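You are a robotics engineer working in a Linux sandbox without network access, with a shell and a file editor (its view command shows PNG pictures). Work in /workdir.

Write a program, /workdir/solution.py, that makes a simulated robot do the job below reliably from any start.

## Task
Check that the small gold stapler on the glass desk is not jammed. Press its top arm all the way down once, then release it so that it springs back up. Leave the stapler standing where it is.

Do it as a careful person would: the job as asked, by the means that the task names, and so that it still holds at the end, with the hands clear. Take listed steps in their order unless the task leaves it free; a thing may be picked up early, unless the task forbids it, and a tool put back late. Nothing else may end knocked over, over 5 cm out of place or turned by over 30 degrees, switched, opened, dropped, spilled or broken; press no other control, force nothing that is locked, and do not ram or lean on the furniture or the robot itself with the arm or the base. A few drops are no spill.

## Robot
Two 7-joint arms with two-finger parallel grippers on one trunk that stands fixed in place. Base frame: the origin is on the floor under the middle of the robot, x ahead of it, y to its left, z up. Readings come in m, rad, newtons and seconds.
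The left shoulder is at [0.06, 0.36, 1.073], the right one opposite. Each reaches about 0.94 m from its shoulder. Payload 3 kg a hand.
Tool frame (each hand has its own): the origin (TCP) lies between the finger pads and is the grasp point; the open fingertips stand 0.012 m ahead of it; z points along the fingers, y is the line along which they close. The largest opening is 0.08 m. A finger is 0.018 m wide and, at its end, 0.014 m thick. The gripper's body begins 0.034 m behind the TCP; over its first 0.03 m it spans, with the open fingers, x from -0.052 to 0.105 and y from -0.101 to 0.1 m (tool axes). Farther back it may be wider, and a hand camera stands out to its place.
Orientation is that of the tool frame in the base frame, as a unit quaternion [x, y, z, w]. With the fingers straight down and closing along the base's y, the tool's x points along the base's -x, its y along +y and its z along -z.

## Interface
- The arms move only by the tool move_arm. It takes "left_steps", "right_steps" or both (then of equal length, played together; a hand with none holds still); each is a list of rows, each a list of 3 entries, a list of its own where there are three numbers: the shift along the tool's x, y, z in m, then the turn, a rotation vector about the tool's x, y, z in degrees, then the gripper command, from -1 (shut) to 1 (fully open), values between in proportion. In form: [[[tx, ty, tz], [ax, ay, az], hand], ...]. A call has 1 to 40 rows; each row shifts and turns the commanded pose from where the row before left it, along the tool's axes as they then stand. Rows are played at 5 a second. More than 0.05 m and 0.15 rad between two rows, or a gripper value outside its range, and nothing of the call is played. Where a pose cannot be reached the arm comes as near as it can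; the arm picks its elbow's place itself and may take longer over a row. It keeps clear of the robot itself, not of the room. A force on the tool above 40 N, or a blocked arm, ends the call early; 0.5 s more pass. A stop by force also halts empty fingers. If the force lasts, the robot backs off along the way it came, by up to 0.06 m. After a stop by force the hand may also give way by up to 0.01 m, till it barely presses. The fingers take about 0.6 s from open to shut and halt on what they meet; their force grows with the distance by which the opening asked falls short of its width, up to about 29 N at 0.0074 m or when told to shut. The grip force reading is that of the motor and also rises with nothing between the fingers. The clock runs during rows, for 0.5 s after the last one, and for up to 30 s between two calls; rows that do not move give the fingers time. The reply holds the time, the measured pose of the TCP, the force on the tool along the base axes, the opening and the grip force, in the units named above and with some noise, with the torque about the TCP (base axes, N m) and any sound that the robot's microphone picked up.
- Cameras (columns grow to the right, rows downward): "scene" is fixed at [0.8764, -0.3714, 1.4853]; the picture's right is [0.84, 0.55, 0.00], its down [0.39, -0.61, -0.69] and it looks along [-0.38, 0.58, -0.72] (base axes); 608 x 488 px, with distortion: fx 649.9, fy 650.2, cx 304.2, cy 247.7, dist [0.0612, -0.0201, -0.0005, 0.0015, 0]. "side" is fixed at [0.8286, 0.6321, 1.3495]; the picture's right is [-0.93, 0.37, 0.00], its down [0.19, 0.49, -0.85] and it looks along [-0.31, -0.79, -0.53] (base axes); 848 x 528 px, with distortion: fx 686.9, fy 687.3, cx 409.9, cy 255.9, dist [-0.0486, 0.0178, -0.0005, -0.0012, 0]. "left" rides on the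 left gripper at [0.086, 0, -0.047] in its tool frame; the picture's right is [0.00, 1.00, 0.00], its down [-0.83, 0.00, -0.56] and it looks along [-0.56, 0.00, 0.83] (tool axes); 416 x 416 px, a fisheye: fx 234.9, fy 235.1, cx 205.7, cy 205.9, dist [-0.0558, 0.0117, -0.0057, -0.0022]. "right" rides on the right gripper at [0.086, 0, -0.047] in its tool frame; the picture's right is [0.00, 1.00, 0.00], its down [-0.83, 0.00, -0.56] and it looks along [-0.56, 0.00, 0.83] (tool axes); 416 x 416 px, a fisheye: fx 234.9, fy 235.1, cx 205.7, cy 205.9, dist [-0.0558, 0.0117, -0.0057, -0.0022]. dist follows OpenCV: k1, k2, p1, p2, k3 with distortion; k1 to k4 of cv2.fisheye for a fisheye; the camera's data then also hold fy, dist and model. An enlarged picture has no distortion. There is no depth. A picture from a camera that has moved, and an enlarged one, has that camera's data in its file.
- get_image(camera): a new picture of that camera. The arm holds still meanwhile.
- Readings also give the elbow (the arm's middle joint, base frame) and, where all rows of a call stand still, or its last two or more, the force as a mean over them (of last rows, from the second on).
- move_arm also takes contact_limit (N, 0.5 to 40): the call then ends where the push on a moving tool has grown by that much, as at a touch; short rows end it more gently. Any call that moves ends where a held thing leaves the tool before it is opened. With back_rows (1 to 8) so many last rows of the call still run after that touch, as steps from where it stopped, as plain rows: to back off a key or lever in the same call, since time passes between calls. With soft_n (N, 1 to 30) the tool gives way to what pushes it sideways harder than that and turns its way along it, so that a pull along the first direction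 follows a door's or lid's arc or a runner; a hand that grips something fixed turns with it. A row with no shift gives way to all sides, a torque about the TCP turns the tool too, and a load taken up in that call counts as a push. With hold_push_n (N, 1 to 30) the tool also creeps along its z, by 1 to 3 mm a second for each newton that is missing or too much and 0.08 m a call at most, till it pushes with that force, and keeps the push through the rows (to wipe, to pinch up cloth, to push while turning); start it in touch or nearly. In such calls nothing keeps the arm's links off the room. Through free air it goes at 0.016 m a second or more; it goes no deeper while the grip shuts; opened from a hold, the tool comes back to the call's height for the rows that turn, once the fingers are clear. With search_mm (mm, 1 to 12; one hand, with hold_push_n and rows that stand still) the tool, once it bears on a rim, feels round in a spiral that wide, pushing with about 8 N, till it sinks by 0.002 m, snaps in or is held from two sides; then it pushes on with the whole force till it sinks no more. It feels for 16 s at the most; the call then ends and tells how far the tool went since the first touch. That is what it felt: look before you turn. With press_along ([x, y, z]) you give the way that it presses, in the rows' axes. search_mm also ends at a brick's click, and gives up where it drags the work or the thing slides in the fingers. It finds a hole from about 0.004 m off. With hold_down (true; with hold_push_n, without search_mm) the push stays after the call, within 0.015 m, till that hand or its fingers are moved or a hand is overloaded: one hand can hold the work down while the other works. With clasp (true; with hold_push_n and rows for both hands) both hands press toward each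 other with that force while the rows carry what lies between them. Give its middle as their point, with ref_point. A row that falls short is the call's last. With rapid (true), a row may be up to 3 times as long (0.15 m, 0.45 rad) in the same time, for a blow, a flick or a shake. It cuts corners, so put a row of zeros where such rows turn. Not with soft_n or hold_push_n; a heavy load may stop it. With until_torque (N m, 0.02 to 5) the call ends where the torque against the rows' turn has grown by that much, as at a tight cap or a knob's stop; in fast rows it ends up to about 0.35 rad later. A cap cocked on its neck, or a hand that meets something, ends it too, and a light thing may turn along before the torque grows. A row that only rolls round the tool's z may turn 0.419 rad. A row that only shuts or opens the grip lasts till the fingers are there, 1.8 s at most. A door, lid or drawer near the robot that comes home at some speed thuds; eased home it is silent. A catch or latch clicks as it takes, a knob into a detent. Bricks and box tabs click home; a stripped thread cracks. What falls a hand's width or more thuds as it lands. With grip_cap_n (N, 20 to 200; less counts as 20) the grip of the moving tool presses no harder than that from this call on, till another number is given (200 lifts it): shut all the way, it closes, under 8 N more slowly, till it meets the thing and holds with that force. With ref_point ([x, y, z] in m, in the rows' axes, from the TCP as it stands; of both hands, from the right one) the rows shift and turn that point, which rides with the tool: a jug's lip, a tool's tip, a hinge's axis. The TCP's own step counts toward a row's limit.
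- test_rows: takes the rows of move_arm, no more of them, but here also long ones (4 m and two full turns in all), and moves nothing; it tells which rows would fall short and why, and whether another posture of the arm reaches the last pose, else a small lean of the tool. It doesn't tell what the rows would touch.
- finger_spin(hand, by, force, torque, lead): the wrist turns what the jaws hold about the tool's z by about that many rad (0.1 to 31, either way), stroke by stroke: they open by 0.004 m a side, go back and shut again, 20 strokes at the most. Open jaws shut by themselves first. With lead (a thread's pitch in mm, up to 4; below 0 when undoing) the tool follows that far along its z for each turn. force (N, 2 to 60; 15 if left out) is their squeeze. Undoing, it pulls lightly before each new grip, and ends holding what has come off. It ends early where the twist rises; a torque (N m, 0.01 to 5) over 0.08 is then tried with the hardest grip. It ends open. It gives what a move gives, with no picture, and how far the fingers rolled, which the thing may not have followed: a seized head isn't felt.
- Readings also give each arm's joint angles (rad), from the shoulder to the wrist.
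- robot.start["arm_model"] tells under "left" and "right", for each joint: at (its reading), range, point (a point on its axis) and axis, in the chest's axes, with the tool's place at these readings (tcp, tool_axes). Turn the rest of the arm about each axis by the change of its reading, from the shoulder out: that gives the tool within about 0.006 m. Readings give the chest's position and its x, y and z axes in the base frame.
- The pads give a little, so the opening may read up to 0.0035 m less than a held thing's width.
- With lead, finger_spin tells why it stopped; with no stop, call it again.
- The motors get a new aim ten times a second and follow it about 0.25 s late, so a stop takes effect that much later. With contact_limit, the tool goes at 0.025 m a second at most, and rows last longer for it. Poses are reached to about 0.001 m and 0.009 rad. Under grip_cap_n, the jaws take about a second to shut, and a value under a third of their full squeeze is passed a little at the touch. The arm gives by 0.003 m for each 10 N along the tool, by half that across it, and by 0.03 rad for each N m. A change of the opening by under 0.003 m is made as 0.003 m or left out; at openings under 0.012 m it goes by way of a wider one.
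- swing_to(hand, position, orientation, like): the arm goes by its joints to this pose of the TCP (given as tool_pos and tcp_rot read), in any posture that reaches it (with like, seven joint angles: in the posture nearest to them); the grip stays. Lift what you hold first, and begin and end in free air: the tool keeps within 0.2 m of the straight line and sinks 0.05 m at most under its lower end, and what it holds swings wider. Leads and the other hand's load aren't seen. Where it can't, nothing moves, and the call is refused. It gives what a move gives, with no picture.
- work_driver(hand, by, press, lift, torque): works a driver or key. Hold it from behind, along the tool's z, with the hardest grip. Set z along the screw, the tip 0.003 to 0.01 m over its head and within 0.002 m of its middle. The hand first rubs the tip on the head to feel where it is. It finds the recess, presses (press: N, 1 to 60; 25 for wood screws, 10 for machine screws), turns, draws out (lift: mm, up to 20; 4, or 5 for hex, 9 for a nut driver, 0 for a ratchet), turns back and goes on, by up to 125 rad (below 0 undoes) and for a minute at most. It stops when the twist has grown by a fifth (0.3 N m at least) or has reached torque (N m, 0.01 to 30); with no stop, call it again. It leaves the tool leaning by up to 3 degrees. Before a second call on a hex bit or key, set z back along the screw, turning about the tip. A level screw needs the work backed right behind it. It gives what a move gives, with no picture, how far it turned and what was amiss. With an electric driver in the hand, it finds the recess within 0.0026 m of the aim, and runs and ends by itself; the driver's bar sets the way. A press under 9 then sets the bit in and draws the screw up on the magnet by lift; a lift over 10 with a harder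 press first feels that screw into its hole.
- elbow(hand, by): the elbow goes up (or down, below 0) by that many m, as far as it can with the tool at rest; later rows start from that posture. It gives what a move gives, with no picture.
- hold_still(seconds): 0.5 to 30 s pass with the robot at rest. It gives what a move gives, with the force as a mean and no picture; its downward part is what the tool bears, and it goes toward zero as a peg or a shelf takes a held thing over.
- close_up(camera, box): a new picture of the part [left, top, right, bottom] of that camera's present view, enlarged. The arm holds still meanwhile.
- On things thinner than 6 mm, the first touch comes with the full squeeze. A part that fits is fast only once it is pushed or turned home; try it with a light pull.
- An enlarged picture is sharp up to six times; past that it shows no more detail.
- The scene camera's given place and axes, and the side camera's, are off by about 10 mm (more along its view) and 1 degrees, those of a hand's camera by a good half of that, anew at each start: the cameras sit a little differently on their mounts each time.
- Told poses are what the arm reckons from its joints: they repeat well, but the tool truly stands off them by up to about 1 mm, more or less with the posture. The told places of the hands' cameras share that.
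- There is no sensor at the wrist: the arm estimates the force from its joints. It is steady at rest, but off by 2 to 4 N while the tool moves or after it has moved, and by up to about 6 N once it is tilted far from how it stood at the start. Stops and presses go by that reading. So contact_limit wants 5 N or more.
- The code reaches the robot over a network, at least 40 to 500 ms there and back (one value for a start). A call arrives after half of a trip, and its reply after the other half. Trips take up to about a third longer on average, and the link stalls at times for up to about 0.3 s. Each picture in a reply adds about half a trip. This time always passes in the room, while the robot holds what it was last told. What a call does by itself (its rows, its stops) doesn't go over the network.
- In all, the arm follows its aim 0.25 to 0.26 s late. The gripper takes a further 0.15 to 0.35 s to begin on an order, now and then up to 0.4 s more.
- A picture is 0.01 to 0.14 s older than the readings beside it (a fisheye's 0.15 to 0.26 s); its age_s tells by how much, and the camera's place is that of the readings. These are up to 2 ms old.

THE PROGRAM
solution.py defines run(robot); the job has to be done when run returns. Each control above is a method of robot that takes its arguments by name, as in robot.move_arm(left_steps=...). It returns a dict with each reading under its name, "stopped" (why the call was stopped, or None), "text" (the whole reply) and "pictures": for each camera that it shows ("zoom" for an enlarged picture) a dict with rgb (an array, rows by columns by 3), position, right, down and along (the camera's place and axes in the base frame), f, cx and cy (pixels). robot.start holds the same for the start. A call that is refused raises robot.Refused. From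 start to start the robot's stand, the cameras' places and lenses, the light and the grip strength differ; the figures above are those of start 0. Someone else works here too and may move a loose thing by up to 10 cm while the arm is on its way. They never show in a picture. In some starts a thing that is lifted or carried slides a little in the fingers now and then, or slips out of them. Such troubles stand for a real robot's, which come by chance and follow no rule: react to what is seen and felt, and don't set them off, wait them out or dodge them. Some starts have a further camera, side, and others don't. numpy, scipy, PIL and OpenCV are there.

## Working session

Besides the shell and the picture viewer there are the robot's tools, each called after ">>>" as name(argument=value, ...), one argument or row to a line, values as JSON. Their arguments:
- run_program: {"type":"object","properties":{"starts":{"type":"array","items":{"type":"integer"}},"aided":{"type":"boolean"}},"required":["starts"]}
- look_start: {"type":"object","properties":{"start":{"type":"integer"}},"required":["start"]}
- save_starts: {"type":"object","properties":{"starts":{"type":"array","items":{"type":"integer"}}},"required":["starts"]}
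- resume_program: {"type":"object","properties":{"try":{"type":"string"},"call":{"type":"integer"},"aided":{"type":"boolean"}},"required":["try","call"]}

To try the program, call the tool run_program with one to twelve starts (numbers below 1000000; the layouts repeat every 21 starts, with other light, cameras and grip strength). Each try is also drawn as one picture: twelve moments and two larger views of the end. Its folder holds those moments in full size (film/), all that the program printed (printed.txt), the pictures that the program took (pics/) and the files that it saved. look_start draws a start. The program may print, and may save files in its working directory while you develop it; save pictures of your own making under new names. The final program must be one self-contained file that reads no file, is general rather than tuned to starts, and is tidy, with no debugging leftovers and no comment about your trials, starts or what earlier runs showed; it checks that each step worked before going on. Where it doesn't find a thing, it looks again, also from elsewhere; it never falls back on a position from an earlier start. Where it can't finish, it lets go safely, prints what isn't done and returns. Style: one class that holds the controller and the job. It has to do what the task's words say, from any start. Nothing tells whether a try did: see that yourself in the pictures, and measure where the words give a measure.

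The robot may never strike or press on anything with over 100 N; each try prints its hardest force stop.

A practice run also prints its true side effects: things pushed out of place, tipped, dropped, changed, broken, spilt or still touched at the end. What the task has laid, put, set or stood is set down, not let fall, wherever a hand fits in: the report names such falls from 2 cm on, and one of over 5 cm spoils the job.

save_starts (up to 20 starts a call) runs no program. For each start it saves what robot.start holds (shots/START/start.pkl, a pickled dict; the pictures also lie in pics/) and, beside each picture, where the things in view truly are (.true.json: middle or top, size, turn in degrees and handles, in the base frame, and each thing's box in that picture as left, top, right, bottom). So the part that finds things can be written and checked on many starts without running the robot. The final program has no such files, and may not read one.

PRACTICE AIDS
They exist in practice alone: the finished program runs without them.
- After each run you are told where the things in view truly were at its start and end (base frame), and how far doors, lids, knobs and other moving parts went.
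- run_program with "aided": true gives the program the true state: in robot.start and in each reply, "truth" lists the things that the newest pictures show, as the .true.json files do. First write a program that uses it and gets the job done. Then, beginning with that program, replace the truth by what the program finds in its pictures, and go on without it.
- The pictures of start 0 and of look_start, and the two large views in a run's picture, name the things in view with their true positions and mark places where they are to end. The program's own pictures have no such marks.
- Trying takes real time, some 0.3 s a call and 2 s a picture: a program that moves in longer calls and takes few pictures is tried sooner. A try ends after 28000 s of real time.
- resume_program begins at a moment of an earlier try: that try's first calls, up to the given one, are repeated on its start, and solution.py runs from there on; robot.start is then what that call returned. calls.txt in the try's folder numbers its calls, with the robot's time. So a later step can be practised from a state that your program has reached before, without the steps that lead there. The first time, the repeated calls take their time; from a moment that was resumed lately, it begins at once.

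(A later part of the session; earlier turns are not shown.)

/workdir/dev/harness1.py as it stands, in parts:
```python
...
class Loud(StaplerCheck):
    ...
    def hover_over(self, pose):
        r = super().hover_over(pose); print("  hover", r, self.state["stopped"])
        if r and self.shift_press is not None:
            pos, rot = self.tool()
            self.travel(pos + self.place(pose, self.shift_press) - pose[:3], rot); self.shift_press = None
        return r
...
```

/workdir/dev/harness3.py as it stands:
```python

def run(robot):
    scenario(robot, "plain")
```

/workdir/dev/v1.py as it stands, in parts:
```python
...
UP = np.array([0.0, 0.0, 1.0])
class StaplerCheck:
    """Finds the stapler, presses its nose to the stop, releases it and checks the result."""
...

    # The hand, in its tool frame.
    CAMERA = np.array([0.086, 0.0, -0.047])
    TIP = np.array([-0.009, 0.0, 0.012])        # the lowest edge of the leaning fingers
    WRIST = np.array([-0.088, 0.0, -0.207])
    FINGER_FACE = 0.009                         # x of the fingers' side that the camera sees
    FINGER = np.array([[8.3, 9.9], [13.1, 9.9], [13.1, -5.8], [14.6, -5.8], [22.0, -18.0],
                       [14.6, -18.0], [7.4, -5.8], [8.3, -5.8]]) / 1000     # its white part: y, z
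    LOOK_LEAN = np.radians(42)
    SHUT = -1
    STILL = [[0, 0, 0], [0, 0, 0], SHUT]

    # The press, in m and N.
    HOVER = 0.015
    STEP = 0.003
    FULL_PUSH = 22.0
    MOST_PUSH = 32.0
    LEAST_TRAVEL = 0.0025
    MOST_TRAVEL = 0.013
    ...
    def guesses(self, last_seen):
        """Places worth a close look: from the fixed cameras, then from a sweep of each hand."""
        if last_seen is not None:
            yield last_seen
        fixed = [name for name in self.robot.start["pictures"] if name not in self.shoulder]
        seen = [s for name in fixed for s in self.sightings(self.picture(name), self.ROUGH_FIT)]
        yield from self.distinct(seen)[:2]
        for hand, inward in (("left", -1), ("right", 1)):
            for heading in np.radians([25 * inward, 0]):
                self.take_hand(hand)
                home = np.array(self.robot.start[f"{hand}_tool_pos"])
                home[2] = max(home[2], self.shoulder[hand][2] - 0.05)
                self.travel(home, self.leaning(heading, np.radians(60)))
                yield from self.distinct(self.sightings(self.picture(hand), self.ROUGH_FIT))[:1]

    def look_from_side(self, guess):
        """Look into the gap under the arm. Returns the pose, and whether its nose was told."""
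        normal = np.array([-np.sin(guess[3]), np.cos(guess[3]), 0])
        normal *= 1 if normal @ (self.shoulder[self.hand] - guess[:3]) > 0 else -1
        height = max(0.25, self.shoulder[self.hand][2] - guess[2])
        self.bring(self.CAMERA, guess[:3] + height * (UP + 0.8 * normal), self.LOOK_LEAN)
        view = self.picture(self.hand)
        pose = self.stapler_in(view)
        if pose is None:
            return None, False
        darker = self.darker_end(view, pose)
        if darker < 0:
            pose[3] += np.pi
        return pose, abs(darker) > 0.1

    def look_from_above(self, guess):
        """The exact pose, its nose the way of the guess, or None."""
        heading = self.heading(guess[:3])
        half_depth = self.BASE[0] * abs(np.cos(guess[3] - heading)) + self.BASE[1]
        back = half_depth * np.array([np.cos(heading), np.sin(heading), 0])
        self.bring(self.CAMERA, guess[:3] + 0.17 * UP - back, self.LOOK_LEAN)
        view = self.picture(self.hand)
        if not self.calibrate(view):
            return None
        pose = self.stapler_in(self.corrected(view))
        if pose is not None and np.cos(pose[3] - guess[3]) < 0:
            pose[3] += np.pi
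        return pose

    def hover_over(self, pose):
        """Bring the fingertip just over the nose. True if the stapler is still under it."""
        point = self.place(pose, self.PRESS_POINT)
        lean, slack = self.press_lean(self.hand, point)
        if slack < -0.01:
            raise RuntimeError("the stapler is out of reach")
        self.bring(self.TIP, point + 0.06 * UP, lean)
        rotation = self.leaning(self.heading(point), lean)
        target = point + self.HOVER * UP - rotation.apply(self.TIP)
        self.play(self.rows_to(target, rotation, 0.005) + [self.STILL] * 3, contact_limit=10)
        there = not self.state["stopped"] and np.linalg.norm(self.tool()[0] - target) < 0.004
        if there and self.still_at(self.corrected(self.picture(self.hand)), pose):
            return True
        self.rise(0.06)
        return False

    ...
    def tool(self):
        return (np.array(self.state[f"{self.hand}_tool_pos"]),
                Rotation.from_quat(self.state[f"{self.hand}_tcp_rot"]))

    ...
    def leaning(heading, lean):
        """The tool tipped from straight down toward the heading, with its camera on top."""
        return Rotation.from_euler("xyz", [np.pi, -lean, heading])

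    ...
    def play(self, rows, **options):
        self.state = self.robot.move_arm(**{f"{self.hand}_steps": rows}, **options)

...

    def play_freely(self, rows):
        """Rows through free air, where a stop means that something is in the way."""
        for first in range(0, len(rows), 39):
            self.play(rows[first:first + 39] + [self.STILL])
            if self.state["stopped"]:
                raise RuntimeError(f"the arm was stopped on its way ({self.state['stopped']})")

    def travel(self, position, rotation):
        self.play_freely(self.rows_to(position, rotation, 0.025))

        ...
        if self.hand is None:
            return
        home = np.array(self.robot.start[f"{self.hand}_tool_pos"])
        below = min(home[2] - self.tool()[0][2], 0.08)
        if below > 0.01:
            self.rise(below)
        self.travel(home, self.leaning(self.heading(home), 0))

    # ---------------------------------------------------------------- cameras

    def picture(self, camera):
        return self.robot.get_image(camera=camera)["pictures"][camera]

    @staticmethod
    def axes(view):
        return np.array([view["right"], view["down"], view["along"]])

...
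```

>>> run_program(
  starts=[0,1,2,3,4,7,13,15],
  aided=true,
)

```text
start 0: the program ran to its end; ended at 55 s after 31 calls; force stops 0; side effects: none; picture: runs/009_start0/film.png
truly, at the start (base frame, m): stapler arm middle [0.839, 0.049, 0.786], turned to -0.0 degrees (shut 0.0, open 5.0)
truly, at the end (base frame, m): stapler arm middle [0.839, 0.049, 0.786], turned to -0.0 degrees (shut 0.0, open 5.0)
truly, parts that move: stapler arm turns from 0 (shut) to 5 (open) degrees: -0 at the start, -0 to 4.6 on the way, -0 at the end; microphone plug release tab slides from 0 (shut) to 2 (open) mm: -0 at the start, -0 to -0 on the way, -0 at the end; microphone arm turns from 0 (shut) to 120 (open) degrees: 0 at the start, 0 to 0 on the way, 0 at the end; next button slides from 0 (shut) to 2 (open) mm: -0 at the start, -0 to -0 on the way, -0 at the end; record button slides from 0 (shut) to 2 (open) mm: -0 at the start, -0 to -0 on the way, -0 at the end; back button slides from 0 (shut) to 2 (open) mm: -0 at the start, -0 to -0 on the way, -0 at the end; level fader slides from 0 (shut) to 100 (open) mm: 8 at the start, 8 to 8 on the way, 8 at the end; phones knob turns from 0 (shut) to 270 (open) degrees: 90 at the start, 90 to 90 on the way, 90 at the end
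== plain
   move 12 aim [0.464 0.261 1.034] err mm [-0.3 -0.1 -0.2] rot deg 0.1 q [ 0.6  -0.38 -0.35  2.54 -0.16  0.96 -2.97] elb [0.04 0.41 1.39] None
   move 9 aim [0.573 0.169 0.98 ] err mm [0.5 0.5 0.4] rot deg 0.2 q [ 0.66  0.06 -0.34  2.62 -0.13 -0.28 -3.02] elb [0.15 0.32 1.38] None
  side left [0.816 0.037 0.768 1.055] -> [0.841 0.046 0.792 4.188] True
   move 12 aim [0.792 0.065 0.87 ] err mm [-0.4  0.4 -0.9] rot deg 0.2 q [ 0.35  0.84  0.    1.66 -0.23 -0.09 -2.93] elb [0.33 0.26 1.22] None
  top -> [0.8393 0.0514 0.7918 4.1972]
   move 4 aim [0.824 0.024 0.867] err mm [-0.1 -0.2  0.9] rot deg 0.6 q [ 0.34  0.96  0.08  1.37 -0.24  0.18 -2.97] elb [0.35 0.25 1.19] None
   move 13 aim [0.824 0.024 0.822] err mm [ 0.6 -0.2 -0.3] rot deg 0.1 q [ 0.33  1.06  0.08  1.31 -0.25  0.15 -2.96] elb [0.36 0.25 1.15] None
  hover True None
   move 8 aim [0.826 0.023 0.819] err mm [ -1.1   0.5 -14.6] rot deg 0.9 q [ 0.33  1.1   0.09  1.28 -0.27  0.14 -2.95] elb [0.36 0.25 1.14] None
      TEXT: time_s: 40.0 | left_tool_pos: [0.8248, 0.0234, 0.8049] | left_tcp_rot: [0.931, -0.196, 0.302, 0.064] | left_wrist_force: [1.6, 0.7, 7.5] | left_mean force: [1.69, 0.55, 7.57] | left_moment: [-0.03, -0.13, -0.12] | left_opening: 0.0 | left_grip_force: 20.5 | left_joint angles: [0.33, 1.105, 0.087, 1.278, -0.272, 0.138, -2.953] | left_elbow: [0.3602, 0.2501, 1.1417] | right_tool_pos: [0.5204, -0.1484, 1.0841] | right_tcp_rot: [0.0, 1.0, 0.001, 0.001] | right_wrist_force: [0.3, 0.2, -0.2] | right_mean force: [0.35, 0.23, -0.23] | right_moment: [0.04, 0.05, -0.02] | right_opening: 0.0802 | right_grip_force: 0.1 | right_joint angle
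   move 12 aim [0.825 0.023 0.885] err mm [-0.3  0.9 -3.6] rot deg 0.3 q [ 0.32  0.94  0.11  1.37 -0.24  0.22 -2.98] elb [0.35 0.26 1.19] None
  press ('sprang back', np.float64(0.0047000000000000375), 25.55) t 43.1
   move 4 aim [0.79  0.071 0.869] err mm [ 0.1 -0.1 -0.1] rot deg 0.3 q [ 0.34  0.83  0.    1.67 -0.28 -0.1  -2.9 ] elb [0.33 0.26 1.23] None
  top -> [0.8391 0.0509 0.791  4.2017]
Done: the arm went down 4.7 mm to its stop under 26 N and sprang back. The stapler is not jammed and stands within 0.5 mm of where it was.
   move 12 aim [0.79  0.071 0.949] err mm [ 0.6  0.4 -0.6] rot deg 0.2 q [ 0.27  0.67  0.08  1.72 -0.31  0.02 -2.9 ] elb [0.31 0.28 1.27] None
   move 17 aim [0.464 0.261 1.034] err mm [-0.9  0.2  0.5] rot deg 0.3 q [ 0.04 -0.37  0.2   2.55  0.09  0.95 -3.22] elb [0.02 0.34 1.4 ] None

start 1: the program ran to its end; ended at 51 s after 31 calls; force stops 0; side effects: none; picture: runs/009_start1/film.png
truly, at the start (base frame, m): stapler arm middle [0.889, 0.099, 0.786], turned to -0.0 degrees (shut 0.0, open 5.0); small stapler middle [0.89, 0.1, 0.771], turned -30.0 degrees
truly, at the end (base frame, m): stapler arm middle [0.889, 0.099, 0.786], turned to -0.0 degrees (shut 0.0, open 5.0); small stapler middle [0.89, 0.1, 0.771], turned -30.0 degrees
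truly, parts that move: stapler arm turns from 0 (shut) to 5 (open) degrees: -0 at the start, -0 to 4.6 on the way, -0 at the end; microphone plug release tab slides from 0 (shut) to 2 (open) mm: -0 at the start, -0 to -0 on the way, -0 at the end; microphone arm turns from 0 (shut) to 120 (open) degrees: 0 at the start, 0 to 0 on the way, 0 at the end; next button slides from 0 (shut) to 2 (open) mm: -0 at the start, -0 to -0 on the way, -0 at the end; record button slides from 0 (shut) to 2 (open) mm: -0 at the start, -0 to -0 on the way, -0 at the end; play button slides from 0 (shut) to 2 (open) mm: -0 at the start, -0 to -0 on the way, -0 at the end; loop button slides from 0 (shut) to 2 (open) mm: -0 at the start, -0 to -0 on the way, -0 at the end; stop button slides from 0 (shut) to 2 (open) mm: -0 at the start, -0 to -0 on the way, -0 at the end
5] rot deg 0.5 q [ 0.35  1.07 -0.02  1.16  0.03  0.29 -3.16] elb [0.36 0.25 1.15] None
   move 13 aim [0.874 0.071 0.823] err mm [ 0.3  0.4 -0.4] rot deg 0.3 q [ 0.35  1.17 -0.01  1.09  0.02  0.26 -3.15] elb [0.36 0.25 1.12] None
  hover True None
   move 8 aim [0.876 0.07  0.82 ] err mm [ -0.9   1.3 -14.1] rot deg 1.0 q [ 0.34  1.21  0.    1.06 -0.    0.24 -3.14] elb [0.37 0.25 1.11] None
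      TEXT: time_s: 37.2 | left_tool_pos: [0.8747, 0.0714, 0.8061] | left_tcp_rot: [0.937, -0.16, 0.305, 0.053] | left_wrist_force: [-1.7, 0.8, 8.0] | left_mean force: [-1.72, 0.8, 8.06] | left_moment: [0.1, -0.37, 0.06] | left_opening: 0.0 | left_grip_force: 28.4 | left_joint angles: [0.34, 1.213, 0.002, 1.059, -0.003, 0.237, -3.136] | left_elbow: [0.366, 0.252, 1.106] | right_tool_pos: [0.5931, -0.1433, 0.9783] | right_tcp_rot: [-0.001, 1.0, -0.001, 0.0] | right_wrist_force: [0.4, 1.3, 0.0] | right_mean force: [0.46, 1.31, -0.09] | right_moment: [-0.06, -0.12, 0.06] | right_opening: 0.08 | right_grip_force: 0.2 | right_joint angles: [0.
   move 12 aim [0.874 0.071 0.886] err mm [-0.7 -0.2 -4. ] rot deg 0.3 q [ 0.35  1.04 -0.01  1.18  0.02  0.3  -3.15] elb [0.36 0.25 1.16] None
      TEXT: time_s: 40.5 | left_tool_pos: [0.8736, 0.0712, 0.8821] | left_tcp_rot: [0.938, -0.16, 0.303, 0.053] | left_wrist_force: [0.0, 0.9, -0.2] | left_moment: [-0.21, -0.27, 0.02] | left_opening: 0.0 | left_grip_force: 28.5 | left_joint angles: [0.349, 1.038, -0.012, 1.176, 0.024, 0.3, -3.152] | left_elbow: [0.3551, 0.2529, 1.1621] | right_tool_pos: [0.5934, -0.1429, 0.978] | right_tcp_rot: [-0.001, 1.0, -0.001, 0.0] | right_wrist_force: [0.8, 1.1, -0.3] | right_moment: [-0.06, -0.04, 0.09] | right_opening: 0.08 | right_grip_force: 0.0 | right_joint angles: [0.314, 0.188, 0.073, 2.079, -0.019, 0.874, 0.398] | right_elbow: [0.1909, 
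  press ('sprang back', np.float64(0.005299999999999971), 25.59) t 40.5
   move 4 aim [0.836 0.115 0.871] err mm [0.1 0.4 0.2] rot deg 0.5 q [ 0.31  0.9  -0.    1.54  0.01 -0.04 -3.16] elb [0.34 0.27 1.2 ] None
  top -> [0.8895 0.099  0.7927 4.1997]
Done: the arm went down 5.3 mm to its stop under 26 N and sprang back. The stapler is not jammed and stands within 0.8 mm of where it was.
   move 12 aim [0.836 0.116 0.951] err mm [0.1 0.1 0.1] rot deg 0.0 q [ 0.32  0.74 -0.01  1.59  0.04  0.07 -3.18] elb [0.32 0.28 1.25] None
   move 16 aim [0.553 0.315 1.008] err mm [-0.1 -0.7  0.1] rot deg 0.4 q [ 0.19 -0.08 -0.1   2.33 -0.    0.89 -3.14] elb [0.12 0.36 1.39] None

start 2: the program ran to its end; ended at 51 s after 32 calls; force stops 0; side effects: none; picture: runs/009_start2/film.png
truly, at the start (base frame, m): stapler arm middle [0.889, 0.049, 0.786], turned to -0.0 degrees (shut 0.0, open 5.0)
truly, at the end (base frame, m): stapler arm middle [0.889, 0.049, 0.786], turned to -0.0 degrees (shut 0.0, open 5.0)
truly, parts that move: stapler arm turns from 0 (shut) to 5 (open) degrees: -0 at the start, -0 to 4.6 on the way, -0 at the end; microphone plug release tab slides from 0 (shut) to 2 (open) mm: -0 at the start, -0 to -0 on the way, -0 at the end; microphone arm turns from 0 (shut) to 120 (open) degrees: 0 at the start, 0 to 0 on the way, 0 at the end; record button slides from 0 (shut) to 2 (open) mm: -0 at the start, -0 to -0 on the way, -0 at the end; level fader slides from 0 (shut) to 100 (open) mm: 8 at the start, 8 to 8 on the way, 8 at the end; phones knob turns from 0 (shut) to 270 (open) degrees: 90 at the start, 90 to 90 on the way, 90 at the end; phone side button slides from 0 (shut) to 1 (open) mm: -0 at the start, -0 to -0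 on the way, -0 at the end; pan knob turns from 0 (shut) to 270 (open) degrees: 135 at the start, 135 to 135 on the way, 135 at the end
0.38  1.14  0.02  1.09 -0.03  0.19 -3.12] elb [0.36 0.24 1.13] None
   move 13 aim [0.873 0.022 0.824] err mm [ 0.5  0.2 -0.4] rot deg 0.1 q [ 0.38  1.25  0.02  1.   -0.05  0.16 -3.11] elb [0.36 0.24 1.09] None
  hover True None
   move 9 aim [0.876 0.02  0.823] err mm [ -1.4   1.4 -15.7] rot deg 1.0 q [ 0.38  1.31  0.02  0.94 -0.07  0.16 -3.09] elb [0.36 0.24 1.08] None
      TEXT: time_s: 37.5 | left_tool_pos: [0.8747, 0.0216, 0.807] | left_tcp_rot: [0.915, -0.183, 0.355, 0.067] | left_wrist_force: [-1.4, -0.8, 3.9] | left_mean force: [-1.34, -0.77, 4.02] | left_moment: [-0.04, -0.03, 0.03] | left_opening: 0.0 | left_grip_force: 24.2 | left_joint angles: [0.379, 1.306, 0.017, 0.939, -0.072, 0.159, -3.094] | left_elbow: [0.3631, 0.2381, 1.0762] | right_tool_pos: [0.6122, -0.2402, 1.0468] | right_tcp_rot: [0.0, 1.0, 0.0, 0.0] | right_wrist_force: [-0.1, 0.2, -0.5] | right_mean force: [-0.11, 0.04, -0.49] | right_moment: [-0.12, 0.08, -0.14] | right_opening: 0.0801 | right_grip_force: 0.0 | right_joint ang
   move 12 aim [0.874 0.021 0.887] err mm [-0.2  0.  -4. ] rot deg 0.4 q [ 0.39  1.11  0.    1.1  -0.03  0.2  -3.12] elb [0.36 0.24 1.14] None
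      TEXT: time_s: 40.5 | left_tool_pos: [0.874, 0.0212, 0.883] | left_tcp_rot: [0.916, -0.183, 0.352, 0.067] | left_wrist_force: [-1.6, -2.5, -1.3] | left_moment: [0.24, -0.12, -0.06] | left_opening: 0.0 | left_grip_force: 24.0 | left_joint angles: [0.391, 1.11, 0.003, 1.096, -0.028, 0.202, -3.121] | left_elbow: [0.3562, 0.2379, 1.1399] | right_tool_pos: [0.6122, -0.24, 1.0469] | right_tcp_rot: [0.0, 1.0, 0.0, 0.0] | right_wrist_force: [-0.2, 0.6, -0.6] | right_moment: [-0.13, 0.18, -0.05] | right_opening: 0.0801 | right_grip_force: 0.0 | right_joint angles: [0.134, 0.075, 0.08, 2.04, -0.009, 1.026, 0.22] | right_elbow: [0.1641, -0.33
  press ('sprang back', np.float64(0.006099999999999994), 24.759999999999998) t 40.5
   move 4 aim [0.839 0.067 0.872] err mm [-0.5  0.4  0.4] rot deg 0.2 q [ 0.35  0.95  0.01  1.44 -0.04  0.02 -3.11] elb [0.35 0.25 1.19] None
  top -> [0.8891 0.0479 0.7927 4.1897]
Done: the arm went down 6.1 mm to its stop under 25 N and sprang back. The stapler is not jammed and stands within 0.9 mm of where it was.
   move 12 aim [0.839 0.067 0.952] err mm [ 0.7 -0.3 -0.1] rot deg 0.1 q [ 0.35  0.8   0.    1.48 -0.02  0.13 -3.13] elb [0.33 0.26 1.23] None
   move 15 aim [0.554 0.203 1.052] err mm [-0.7 -0.2 -0.8] rot deg 0.4 q [ 0.3  -0.07  0.01  2.2   0.    1.   -3.14] elb [0.12 0.34 1.39] None

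start 3: the program ran to its end; ended at 55 s after 32 calls; force stops 0; side effects: none; picture: runs/009_start3/film.png
truly, at the start (base frame, m): stapler arm middle [0.839, 0.049, 0.786], turned to -0.0 degrees (shut 0.0, open 5.0); small stapler middle [0.84, 0.05, 0.771], turned -30.0 degrees
truly, at the end (base frame, m): stapler arm middle [0.839, 0.049, 0.786], turned to -0.0 degrees (shut 0.0, open 5.0); small stapler middle [0.84, 0.05, 0.771], turned -30.0 degrees
truly, parts that move: stapler arm turns from 0 (shut) to 5 (open) degrees: -0 at the start, -0 to 4.6 on the way, -0 at the end; microphone plug release tab slides from 0 (shut) to 2 (open) mm: -0 at the start, -0 to -0 on the way, -0 at the end; microphone arm turns from 0 (shut) to 120 (open) degrees: 0 at the start, 0 to 0 on the way, 0 at the end; record button slides from 0 (shut) to 2 (open) mm: -0 at the start, -0 to -0 on the way, -0 at the end; level fader slides from 0 (shut) to 100 (open) mm: 8 at the start, 8 to 8 on the way, 8 at the end; phones knob turns from 0 (shut) to 270 (open) degrees: 90 at the start, 90 to 90 on the way, 90 at the end; phone side button slides from 0 (shut) to 1 (open) mm: -0 at the start, -0 to -0 on the way, -0 at the end; pan knob turns from 0 (shut) to 270 (open) degrees: 135 at the start, 135 to 135 on the way, 135 at the end
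== plain
   move 13 aim [0.49  0.169 1.033] err mm [-0.1  0.3 -0.1] rot deg 0.1 q [ 0.58 -0.19 -0.16  2.39 -0.04  0.94 -3.1 ] elb [0.08 0.36 1.4 ] None
   move 9 aim [0.609 0.178 0.98 ] err mm [ 0.1 -0.2  0.5] rot deg 0.4 q [ 0.36  0.12 -0.05  2.53 -0.02 -0.24 -3.12] elb [0.17 0.32 1.38] None
  side left [0.844 0.051 0.779 1.053] -> [0.849 0.046 0.797 4.169] True
   move 11 aim [0.799 0.066 0.874] err mm [-0.6 -0.4  0. ] rot deg 0.5 q [ 0.39  0.84 -0.02  1.64  0.01 -0.08 -3.14] elb [0.33 0.25 1.22] None
  top -> [0.841  0.0497 0.7947 4.1775]
   move 4 aim [0.825 0.023 0.87 ] err mm [-0.2 -0.   0.4] rot deg 0.5 q [ 0.43  0.96 -0.01  1.36  0.07  0.2  -3.19] elb [0.34 0.23 1.19] None
   move 13 aim [0.825 0.023 0.825] err mm [ 0.8 -0.1 -0.2] rot deg 0.2 q [ 0.43  1.06 -0.01  1.31  0.04  0.14 -3.18] elb [0.35 0.23 1.16] None
  hover True None
   move 9 aim [0.827 0.022 0.823] err mm [ -0.8   1.  -16. ] rot deg 1.0 q [ 0.44  1.1  -0.02  1.28  0.08  0.13 -3.2 ] elb [0.35 0.23 1.14] None
      TEXT: time_s: 40.5 | left_tool_pos: [0.8266, 0.0225, 0.8071] | left_tcp_rot: [0.929, -0.196, 0.307, 0.064] | left_wrist_force: [1.5, -0.7, 7.4] | left_mean force: [1.51, -0.88, 7.38] | left_moment: [0.33, 0.05, -0.11] | left_opening: 0.0 | left_grip_force: 19.7 | left_joint angles: [0.436, 1.103, -0.023, 1.278, 0.075, 0.126, -3.196] | left_elbow: [0.3501, 0.2268, 1.142] | right_tool_pos: [0.5949, -0.1811, 1.034] | right_tcp_rot: [0.0, 1.0, 0.0, 0.0] | right_wrist_force: [0.5, 0.3, 0.8] | right_mean force: [0.34, 0.3, 0.78] | right_moment: [0.01, 0.08, 0.06] | right_opening: 0.08 | right_grip_force: 0.0 | right_joint angles: [0.23, 0
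   move 12 aim [0.826 0.023 0.887] err mm [-0.8  0.2 -2.8] rot deg 0.4 q [ 0.43  0.93 -0.02  1.37  0.04  0.21 -3.17] elb [0.34 0.24 1.2 ] None
  press ('sprang back', np.float64(0.006000000000000005), 24.93) t 43.6
   move 4 aim [0.791 0.069 0.872] err mm [ 0.3 -0.2  0.1] rot deg 0.4 q [ 0.39  0.83 -0.01  1.68  0.03 -0.09 -3.17] elb [0.33 0.25 1.23] None
  top -> [0.8403 0.0493 0.7939 4.1869]
Done: the arm went down 6.0 mm to its stop under 25 N and sprang back. The stapler is not jammed and stands within 0.8 mm of where it was.
   move 12 aim [0.792 0.069 0.952] err mm [ 0.4  0.3 -1. ] rot deg 0.0 q [ 0.41  0.67 -0.03  1.72  0.07  0.03 -3.2 ] elb [0.3  0.26 1.27] None
   move 15 aim [0.49  0.169 1.033] err mm [-0.4  0.9 -0.1] rot deg 0.4 q [ 0.46 -0.19 -0.04  2.39 -0.01  0.94 -3.13] elb [0.08 0.35 1.4 ] None

start 4: the program ran to its end; ended at 63 s after 31 calls; force stops 0; side effects: none; picture: runs/009_start4/film.png
truly, at the start (base frame, m): stapler arm middle [0.889, 0.099, 0.786], turned to -0.0 degrees (shut 0.0, open 5.0)
truly, at the end (base frame, m): stapler arm middle [0.89, 0.099, 0.786], turned to -0.0 degrees (shut 0.0, open 5.0)
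truly, parts that move: stapler arm turns from 0 (shut) to 5 (open) degrees: -0 at the start, -0 to 4.6 on the way, -0 at the end; microphone plug release tab slides from 0 (shut) to 2 (open) mm: -0 at the start, -0 to -0 on the way, -0 at the end; microphone arm turns from 0 (shut) to 120 (open) degrees: 0 at the start, 0 to 0 on the way, 0 at the end; level fader slides from 0 (shut) to 100 (open) mm: 8 at the start, 8 to 8 on the way, 8 at the end; phones knob turns from 0 (shut) to 270 (open) degrees: 90 at the start, 90 to 90 on the way, 90 at the end; phone side button slides from 0 (shut) to 1 (open) mm: -0 at the start, -0 to -0 on the way, -0 at the end; mouse menu button slides from 0 (shut) to 1 (open) mm: -0 at the start, -0 to -0 on the way, -0 at the end; pan knob turns from 0 (shut) to 270 (open) degrees: 135 at the start, 135 to 135 on the way, 135 at the end
 [ 0.37  1.07 -0.04  1.16  0.1   0.29 -3.21] elb [0.36 0.25 1.15] None
   move 13 aim [0.875 0.073 0.822] err mm [ 0.4  0.4 -0.1] rot deg 0.3 q [ 0.37  1.17 -0.04  1.09  0.08  0.25 -3.19] elb [0.36 0.25 1.12] None
  hover True None
   move 8 aim [0.876 0.072 0.82 ] err mm [ -0.8   0.8 -13.9] rot deg 0.9 q [ 0.36  1.22 -0.03  1.06  0.06  0.23 -3.17] elb [0.36 0.25 1.1 ] None
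      TEXT: time_s: 46.9 | left_tool_pos: [0.8756, 0.0727, 0.8059] | left_tcp_rot: [0.937, -0.158, 0.308, 0.052] | left_wrist_force: [1.4, 0.8, 7.2] | left_mean force: [1.52, 0.95, 7.43] | left_moment: [-0.11, 0.03, -0.08] | left_opening: 0.0 | left_grip_force: 25.9 | left_joint angles: [0.36, 1.216, -0.028, 1.058, 0.061, 0.234, -3.173] | left_elbow: [0.365, 0.2481, 1.1049] | right_tool_pos: [0.5102, -0.1366, 1.0664] | right_tcp_rot: [0.0, 1.0, 0.0, 0.0] | right_wrist_force: [1.4, -0.9, 1.7] | right_mean force: [1.42, -0.88, 1.7] | right_moment: [0.32, 0.17, 0.06] | right_opening: 0.0801 | right_grip_force: 0.0 | right_joint angles: [0.35
   move 12 aim [0.875 0.073 0.886] err mm [-0.5  0.7 -5.4] rot deg 0.4 q [ 0.37  1.04 -0.05  1.18  0.09  0.3  -3.19] elb [0.35 0.25 1.16] None
      TEXT: time_s: 50.2 | left_tool_pos: [0.8746, 0.0733, 0.8805] | left_tcp_rot: [0.938, -0.158, 0.305, 0.053] | left_wrist_force: [-0.7, 0.0, 0.9] | left_moment: [-0.09, 0.09, -0.04] | left_opening: 0.0 | left_grip_force: 25.5 | left_joint angles: [0.374, 1.042, -0.047, 1.175, 0.091, 0.297, -3.192] | left_elbow: [0.3536, 0.249, 1.1609] | right_tool_pos: [0.5101, -0.1366, 1.0663] | right_tcp_rot: [0.0, 1.0, 0.0, 0.0] | right_wrist_force: [0.3, -0.6, 1.8] | right_moment: [0.33, 0.01, 0.07] | right_opening: 0.0801 | right_grip_force: 0.0 | right_joint angles: [0.358, -0.127, 0.101, 2.231, 0.016, 1.038, 0.45] | right_elbow: [0.0961, -0.3
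  press ('sprang back', np.float64(0.005400000000000071), 23.549999999999997) t 50.2
   move 4 aim [0.836 0.117 0.87 ] err mm [-0.1 -0.7  1.4] rot deg 0.1 q [ 0.33  0.9  -0.02  1.54  0.09 -0.03 -3.21] elb [0.34 0.26 1.21] None
  top -> [0.8901 0.0995 0.7937 4.2049]
Done: the arm went down 5.4 mm to its stop under 24 N and sprang back. The stapler is not jammed and stands within 0.5 mm of where it was.
   move 12 aim [0.836 0.116 0.951] err mm [ 0.4  0.1 -0.4] rot deg 0.0 q [ 0.35  0.74 -0.04  1.58  0.1   0.09 -3.22] elb [0.32 0.27 1.25] None
   move 17 aim [0.51  0.314 0.985] err mm [0.8 0.4 0.2] rot deg 0.2 q [ 0.27 -0.17 -0.18  2.5  -0.04  0.8  -3.12] elb [0.09 0.37 1.4 ] None

start 7: the program ran to its end; ended at 51 s after 32 calls; force stops 0; side effects: none; picture: runs/009_start7/film.png
truly, at the start (base frame, m): stapler arm middle [0.889, 0.099, 0.786], turned to -0.0 degrees (shut 0.0, open 5.0)
truly, at the end (base frame, m): stapler arm middle [0.89, 0.099, 0.786], turned to -0.0 degrees (shut 0.0, open 5.0)
truly, parts that move: stapler arm turns from 0 (shut) to 5 (open) degrees: -0 at the start, -0 to 4.6 on the way, -0 at the end; microphone plug release tab slides from 0 (shut) to 2 (open) mm: -0 at the start, -0 to -0 on the way, -0 at the end; microphone arm turns from 0 (shut) to 120 (open) degrees: 0 at the start, 0 to 0 on the way, 0 at the end; level fader slides from 0 (shut) to 100 (open) mm: 8 at the start, 8 to 8 on the way, 8 at the end; phones knob turns from 0 (shut) to 270 (open) degrees: 90 at the start, 90 to 90 on the way, 90 at the end; phone side button slides from 0 (shut) to 1 (open) mm: -0 at the start, -0 to -0 on the way, -0 at the end; mouse menu button slides from 0 (shut) to 1 (open) mm: -0 at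 the start, -0 to -0 on the way, -0 at the end; pan knob turns from 0 (shut) to 270 (open) degrees: 135 at the start, 135 to 135 on the way, 135 at the end
 rot deg 0.3 q [ 0.39  1.07 -0.07  1.16  0.15  0.29 -3.24] elb [0.36 0.24 1.15] None
   move 12 aim [0.875 0.072 0.825] err mm [0.3 0.4 0.9] rot deg 0.3 q [ 0.38  1.16 -0.06  1.1   0.14  0.25 -3.23] elb [0.36 0.24 1.12] None
  hover True None
   move 8 aim [0.876 0.071 0.82 ] err mm [ -0.2   0.9 -13.4] rot deg 0.7 q [ 0.38  1.22 -0.06  1.05  0.11  0.24 -3.2 ] elb [0.36 0.24 1.1 ] None
      TEXT: time_s: 36.7 | left_tool_pos: [0.8762, 0.0721, 0.8068] | left_tcp_rot: [0.937, -0.158, 0.306, 0.051] | left_wrist_force: [0.7, -1.4, 8.3] | left_mean force: [0.85, -1.43, 8.42] | left_moment: [0.11, 0.16, 0.02] | left_opening: 0.0 | left_grip_force: 13.9 | left_joint angles: [0.38, 1.218, -0.058, 1.049, 0.112, 0.244, -3.197] | left_elbow: [0.3641, 0.2441, 1.105] | right_tool_pos: [0.5266, -0.132, 0.9817] | right_tcp_rot: [0.001, 1.0, 0.001, 0.0] | right_wrist_force: [-1.0, -1.0, 1.0] | right_mean force: [-1.03, -0.96, 1.01] | right_moment: [0.15, -0.17, -0.01] | right_opening: 0.08 | right_grip_force: 0.0 | right_joint angles:
   move 12 aim [0.876 0.072 0.887] err mm [-1.2  0.8 -4.2] rot deg 0.4 q [ 0.38  1.04 -0.05  1.17  0.08  0.31 -3.18] elb [0.35 0.25 1.16] None
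      TEXT: time_s: 39.7 | left_tool_pos: [0.875, 0.0726, 0.8826] | left_tcp_rot: [0.938, -0.158, 0.303, 0.051] | left_wrist_force: [-0.2, -2.3, 1.3] | left_moment: [0.24, 0.31, -0.08] | left_opening: 0.0 | left_grip_force: 13.3 | left_joint angles: [0.375, 1.04, -0.049, 1.169, 0.08, 0.309, -3.18] | left_elbow: [0.354, 0.2491, 1.1621] | right_tool_pos: [0.5268, -0.1319, 0.9815] | right_tcp_rot: [0.001, 1.0, 0.001, 0.0] | right_wrist_force: [-0.4, -0.3, 0.9] | right_moment: [0.07, -0.1, -0.02] | right_opening: 0.08 | right_grip_force: 0.1 | right_joint angles: [0.374, 0.03, 0.08, 2.279, -0.002, 0.831, 0.457] | right_elbow: [0.143, -0.32,
  press ('sprang back', np.float64(0.00539999999999996), 25.05) t 39.7
   move 4 aim [0.836 0.116 0.873] err mm [-0.1  0.3  0.5] rot deg 0.4 q [ 0.31  0.89  0.    1.54  0.08 -0.03 -3.22] elb [0.34 0.27 1.21] None
  top -> [0.8901 0.0998 0.794  4.1852]
Done: the arm went down 5.4 mm to its stop under 25 N and sprang back. The stapler is not jammed and stands within 0.6 mm of where it was.
   move 12 aim [0.836 0.116 0.953] err mm [-0.2 -0.7 -0.2] rot deg 0.1 q [ 0.34  0.74 -0.03  1.59  0.12  0.08 -3.24] elb [0.32 0.27 1.25] None
   move 18 aim [0.463 0.274 1.014] err mm [ 0.5 -0.   0. ] rot deg 0.3 q [ 0.38 -0.34 -0.17  2.58 -0.08  0.89 -3.08] elb [0.04 0.38 1.4 ] None

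start 13: the program ran to its end; ended at 56 s after 32 calls; force stops 0; side effects: none; picture: runs/009_start13/film.png
truly, at the start (base frame, m): stapler arm middle [0.889, 0.099, 0.786], turned to -0.0 degrees (shut 0.0, open 5.0)
truly, at the end (base frame, m): stapler arm middle [0.889, 0.099, 0.786], turned to -0.0 degrees (shut 0.0, open 5.0)
truly, parts that move: stapler arm turns from 0 (shut) to 5 (open) degrees: -0 at the start, -0 to 4.6 on the way, -0 at the end; microphone plug release tab slides from 0 (shut) to 2 (open) mm: -0 at the start, -0 to -0 on the way, -0 at the end; microphone arm turns from 0 (shut) to 120 (open) degrees: 0 at the start, 0 to 0 on the way, 0 at the end; level fader slides from 0 (shut) to 100 (open) mm: 8 at the start, 8 to 8 on the way, 8 at the end; phones knob turns from 0 (shut) to 270 (open) degrees: 90 at the start, 90 to 90 on the way, 90 at the end; phone side button slides from 0 (shut) to 1 (open) mm: -0 at the start, -0 to -0 on the way, -0 at the end; mouse menu button slides from 0 (shut) to 1 (open) mm: -0 at the start, -0 to -0 on the way, -0 at the end; pan knob turns from 0 (shut) to 270 (open) degrees: 135 at the start, 135 to 135 on the way, 135 at the end
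== plain
   move 12 aim [0.454 0.259 1.081] err mm [ 0.   0.  -0.3] rot deg 0.3 q [ 0.67 -0.48 -0.39  2.5  -0.2   1.1  -2.92] elb [0.02 0.43 1.39] None
   move 11 aim [0.666 0.221 0.981] err mm [ 0.2  1.  -1.1] rot deg 0.6 q [ 0.16  0.23  0.17  2.34  0.58 -0.18 -3.66] elb [0.21 0.32 1.36] None
  side left [0.887 0.105 0.799 1.05 ] -> [0.89  0.103 0.792 4.19 ] True
   move 11 aim [0.836 0.12  0.87 ] err mm [-0.5 -1.8  1.2] rot deg 0.1 q [ 0.32  0.89 -0.01  1.55  0.07 -0.04 -3.2 ] elb [0.34 0.27 1.21] None
  top -> [0.8895 0.099  0.7939 4.1906]
   move 4 aim [0.874 0.072 0.869] err mm [-0.3  1.   0.1] rot deg 0.5 q [ 0.37  1.06 -0.04  1.17  0.1   0.28 -3.2 ] elb [0.36 0.25 1.16] None
   move 13 aim [0.874 0.072 0.824] err mm [ 0.8 -0.3  0.5] rot deg 0.2 q [ 0.37  1.17 -0.04  1.09  0.08  0.26 -3.18] elb [0.36 0.25 1.12] None
  hover True None
   move 9 aim [0.876 0.071 0.823] err mm [ -0.9   0.9 -15.9] rot deg 1.0 q [ 0.36  1.22 -0.03  1.06  0.05  0.24 -3.17] elb [0.36 0.25 1.11] None
      TEXT: time_s: 40.7 | left_tool_pos: [0.8753, 0.0714, 0.8068] | left_tcp_rot: [0.937, -0.16, 0.306, 0.051] | left_wrist_force: [1.4, 0.2, 2.9] | left_mean force: [1.36, 0.23, 2.94] | left_moment: [-0.27, -0.34, 0.08] | left_opening: 0.0 | left_grip_force: 31.1 | left_joint angles: [0.36, 1.215, -0.026, 1.056, 0.051, 0.241, -3.168] | left_elbow: [0.365, 0.2481, 1.1061] | right_tool_pos: [0.6162, -0.2172, 0.994] | right_tcp_rot: [0.0, 1.0, 0.0, 0.0] | right_wrist_force: [0.1, 0.8, 0.4] | right_mean force: [0.03, 0.8, 0.33] | right_moment: [-0.09, -0.04, 0.02] | right_opening: 0.08 | right_grip_force: 0.0 | right_joint angles: [0.176, 0
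   move 12 aim [0.875 0.072 0.887] err mm [ 0.   0.2 -3.8] rot deg 0.3 q [ 0.37  1.04 -0.04  1.17  0.07  0.31 -3.18] elb [0.35 0.25 1.16] None
  press ('sprang back', np.float64(0.006400000000000072), 22.349999999999998) t 43.7
   move 4 aim [0.836 0.116 0.871] err mm [-0.5 -0.2  0.3] rot deg 0.4 q [ 0.31  0.9   0.    1.55  0.07 -0.04 -3.21] elb [0.34 0.27 1.21] None
  top -> [0.8887 0.099  0.7928 4.1975]
Done: the arm went down 6.4 mm to its stop under 22 N and sprang back. The stapler is not jammed and stands within 0.8 mm of where it was.
   move 12 aim [0.835 0.116 0.952] err mm [0.4 0.1 0.1] rot deg 0.1 q [ 0.34  0.74 -0.03  1.59  0.11  0.08 -3.23] elb [0.32 0.27 1.25] None
   move 19 aim [0.454 0.259 1.081] err mm [ 0.4 -1.   1.6] rot deg 0.1 q [ 0.38 -0.44 -0.12  2.49 -0.06  1.09 -3.09] elb [0.01 0.39 1.39] None

start 15: the program ran to its end; ended at 48 s after 31 calls; force stops 0; side effects: none; picture: runs/009_start15/film.png
truly, at the start (base frame, m): stapler arm middle [0.889, 0.099, 0.786], turned to -0.0 degrees (shut 0.0, open 5.0)
truly, at the end (base frame, m): stapler arm middle [0.889, 0.099, 0.786], turned to -0.0 degrees (shut 0.0, open 5.0)
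truly, parts that move: stapler arm turns from 0 (shut) to 5 (open) degrees: -0 at the start, -0 to 4.6 on the way, -0 at the end; microphone plug release tab slides from 0 (shut) to 2 (open) mm: -0 at the start, -0 to -0 on the way, -0 at the end; microphone arm turns from 0 (shut) to 120 (open) degrees: 0 at the start, 0 to 0 on the way, 0 at the end; next button slides from 0 (shut) to 2 (open) mm: -0 at the start, -0 to -0 on the way, -0 at the end; record button slides from 0 (shut) to 2 (open) mm: -0 at the start, -0 to -0 on the way, -0 at the end; play button slides from 0 (shut) to 2 (open) mm: -0 at the start, -0 to -0 on the way, -0 at the end; loop button slides from 0 (shut) to 2 (open) mm: -0 at the start, -0 to -0 on the way, -0 at the end; mark button slides from 0 (shut) to 2 (open) mm: -0 at the start, -0 to -0 on the way, -0 at the end
== plain
   move 12 aim [0.465 0.232 1.016] err mm [ 0.  -0.1 -0.4] rot deg 0.3 q [ 0.61 -0.31 -0.3   2.55 -0.12  0.89 -3.  ] elb [0.05 0.39 1.4 ] None
   move 10 aim [0.664 0.221 0.981] err mm [-0.   0.  -0.6] rot deg 0.4 q [ 0.14  0.22  0.17  2.36  0.45 -0.19 -3.54] elb [0.21 0.33 1.36] None
  side left [0.891 0.104 0.792 1.058] -> [0.896 0.092 0.776 4.202] True
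   move 11 aim [0.843 0.109 0.853] err mm [-0.7 -0.9  0.9] rot deg 0.2 q [ 0.32  0.96 -0.01  1.48  0.04 -0.03 -3.18] elb [0.35 0.26 1.19] None
  top -> [0.8904 0.0992 0.7937 4.1992]
   move 4 aim [0.875 0.072 0.869] err mm [ 0.6  0.9 -0.3] rot deg 0.2 q [ 0.36  1.07 -0.04  1.15  0.08  0.29 -3.19] elb [0.36 0.25 1.15] None
   move 12 aim [0.875 0.072 0.824] err mm [ 0.3 -0.1  0.8] rot deg 0.3 q [ 0.36  1.17 -0.03  1.09  0.06  0.26 -3.17] elb [0.36 0.25 1.12] None
  hover True None
   move 8 aim [0.877 0.071 0.82 ] err mm [ -0.9   0.6 -13.4] rot deg 0.8 q [ 0.36  1.22 -0.02  1.05  0.04  0.24 -3.16] elb [0.36 0.25 1.11] None
      TEXT: time_s: 34.3 | left_tool_pos: [0.876, 0.0715, 0.807] | left_tcp_rot: [0.937, -0.159, 0.307, 0.051] | left_wrist_force: [2.0, 3.6, 5.2] | left_mean force: [1.61, 3.77, 5.58] | left_moment: [-0.33, 0.01, -0.26] | left_opening: 0.0 | left_grip_force: 19.0 | left_joint angles: [0.358, 1.216, -0.024, 1.052, 0.038, 0.239, -3.156] | left_elbow: [0.365, 0.2478, 1.1052] | right_tool_pos: [0.6026, -0.1572, 1.056] | right_tcp_rot: [0.0, 1.0, 0.001, 0.001] | right_wrist_force: [0.2, 0.3, 0.0] | right_mean force: [0.2, 0.3, 0.02] | right_moment: [-0.09, -0.09, 0.01] | right_opening: 0.08 | right_grip_force: 0.0 | right_joint angles: [0.267
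   move 12 aim [0.876 0.072 0.887] err mm [-0.2  0.2 -3.9] rot deg 0.3 q [ 0.37  1.04 -0.04  1.17  0.06  0.3  -3.17] elb [0.35 0.25 1.16] None
  press ('sprang back', np.float64(0.006099999999999994), 22.04) t 37.2
   move 4 aim [0.837 0.116 0.871] err mm [0.3 0.4 1.2] rot deg 0.4 q [ 0.31  0.9   0.    1.54  0.06 -0.02 -3.2 ] elb [0.34 0.27 1.21] None
  top -> [0.8908 0.1    0.7949 4.1965]
Done: the arm went down 6.1 mm to its stop under 22 N and sprang back. The stapler is not jammed and stands within 0.9 mm of where it was.
   move 12 aim [0.837 0.116 0.953] err mm [-0.3  0.  -0.8] rot deg 0.1 q [ 0.33  0.74 -0.02  1.58  0.09  0.09 -3.22] elb [0.32 0.27 1.25] None
   move 17 aim [0.465 0.232 1.016] err mm [-0.3 -1.  -1.1] rot deg 0.3 q [ 0.37 -0.3  -0.06  2.55 -0.02  0.88 -3.12] elb [0.05 0.37 1.4 ] None
```

```bash
cd /workdir && cp dev/v1.py dev/v2.py && python - <<'EOF'
import re
p='/workdir/dev/v2.py'
s=open(p).read()
def rep(a,b):
    global s
    assert s.count(a)==1, (s.count(a), a)
    s=s.replace(a,b)

rep('''                self.take_hand(hand)
                home = np.array(self.robot.start[f"{hand}_tool_pos"])
                home[2] = max(home[2], self.shoulder[hand][2] - 0.05)
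                self.travel(home, self.leaning(heading, np.radians(60)))
''','''                self.take_hand(hand)
                lookout = [0.68 * np.cos(heading), 0.68 * np.sin(heading), 0.07]
                self.bring(self.CAMERA, self.shoulder[hand] + lookout, self.LOOK_LEAN)
''')
rep("np.radians([25 * inward, 0])", "np.radians([15 * inward, 0])")
rep('''        self.bring(self.CAMERA, guess[:3] + height * (UP + 0.8 * normal), self.LOOK_LEAN)
        view = self.picture(self.hand)
''','''        if not self.bring(self.CAMERA, guess[:3] + height * (UP + 0.8 * normal), self.LOOK_LEAN):
            return None, False
        view = self.picture(self.hand)
''')
rep('''        self.bring(self.CAMERA, guess[:3] + 0.17 * UP - back, self.LOOK_LEAN)
''','''        if not self.bring(self.CAMERA, guess[:3] + 0.17 * UP - back, self.LOOK_LEAN):
            return None
''')
rep('''        if slack < -0.01:
            raise RuntimeError("the stapler is out of reach")
        self.bring(self.TIP, point + 0.06 * UP, lean)
''','''        if slack < -0.01 or not self.bring(self.TIP, point + 0.06 * UP, lean):
            raise RuntimeError("the stapler is out of reach")
''')
a=s.index("    def play_freely(self, rows):")
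b=s.index("    # ---------------------------------------------------------------- cameras")
s=s[:a]+'''    def check_free(self):
        """After a move through free air, where a stop means that something is in the way."""
        if self.state["stopped"]:
            raise RuntimeError(f"the arm was stopped on its way ({self.state['stopped']})")

    def swing(self, position, rotation, posture):
        """Go through free air by the joints. True if the hand got there."""
        try:
            self.state = self.robot.swing_to(hand=self.hand, position=position.tolist(),
                                             orientation=rotation.as_quat().tolist(), like=posture)
        except self.robot.Refused:
            return False
        self.check_free()
        return np.linalg.norm(self.tool()[0] - position) < 0.01

    def bring(self, part, point, lean):
        """Bring a part of the leaning hand, given in its tool frame, to a point.

        The arm stays in one upright plane: its wrist is nearly straight here, and any twist
        would run it into the ends of its joints.
        """
        heading = self.heading(point)
        rotation = self.leaning(heading, lean)
        way = np.sign(self.robot.start["arm_model"][self.hand]["axis"][0][2])
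        posture = [float(way * heading), *self.UPRIGHT]
        return self.swing(point - rotation.apply(part), rotation, posture)

    def rise(self, height, rotation=None):
        """Straight up, so that nothing under the fingertip is dragged along."""
        count = int(height / 0.008) + 1
        rotation = self.tool()[1] if rotation is None else rotation
        shift = rotation.inv().apply(UP * height / count)
        self.play([[shift.tolist(), [0, 0, 0], self.SHUT]] * count + [self.STILL])
        self.check_free()

    def take_hand(self, hand):
        """Work with this hand from now on, its fingers shut."""
        if hand != self.hand:
            self.withdraw()
            self.hand = hand
            self.play([self.STILL] * 2)

    def withdraw(self):
        """Take the working hand up and back to where it began."""
        if self.hand is None:
            return
        home, facing, posture = (self.robot.start[f"{self.hand}_{reading}"]
                                 for reading in ("tool_pos", "tcp_rot", "joint angles"))
        below = min(home[2] - self.tool()[0][2], 0.08)
        if below > 0.01:
            self.rise(below)
        if not self.swing(np.array(home), Rotation.from_quat(facing), list(posture)):
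            raise RuntimeError("the arm could not swing back")

'''+s[b:]
rep('''    LOOK_LEAN = np.radians(42)
''','''    LOOK_LEAN = np.radians(42)
    UPRIGHT = (0.8, 0.0, 1.6, 0.0, 0.0, -np.pi)     # joints 2 to 7: elbow up, camera on top
''')
open(p,'w').write(s)
EOF
cat > dev/harness2.py <<'EOF'

_swing = StaplerCheck.swing
def swing(self, position, rotation, posture):
    t0 = self.state["time_s"]
    ok = _swing(self, position, rotation, posture)
    p1, r1 = self.tool()
    print("   swing", ok, np.round(position, 3), "err", np.round((p1 - position) * 1000, 1), "deg", round(np.degrees((rotation.inv() * r1).magnitude()), 1),
          "q", np.round(self.state[self.hand + "_joint angles"], 2), "t", t0, self.state["time_s"])
    return ok
StaplerCheck.swing = swing
EOF
sed -i 's/self.travel(pos + self.place(pose, self.shift_press) - pose\[:3\], rot)/self.play(self.rows_to(pos + self.place(pose, self.shift_press) - pose[:3], rot, 0.01))/' dev/harness1.py
cat dev/v2.py dev/harness1.py dev/harness2.py dev/harness3.py > solution.py
```

```text
(no output)
```

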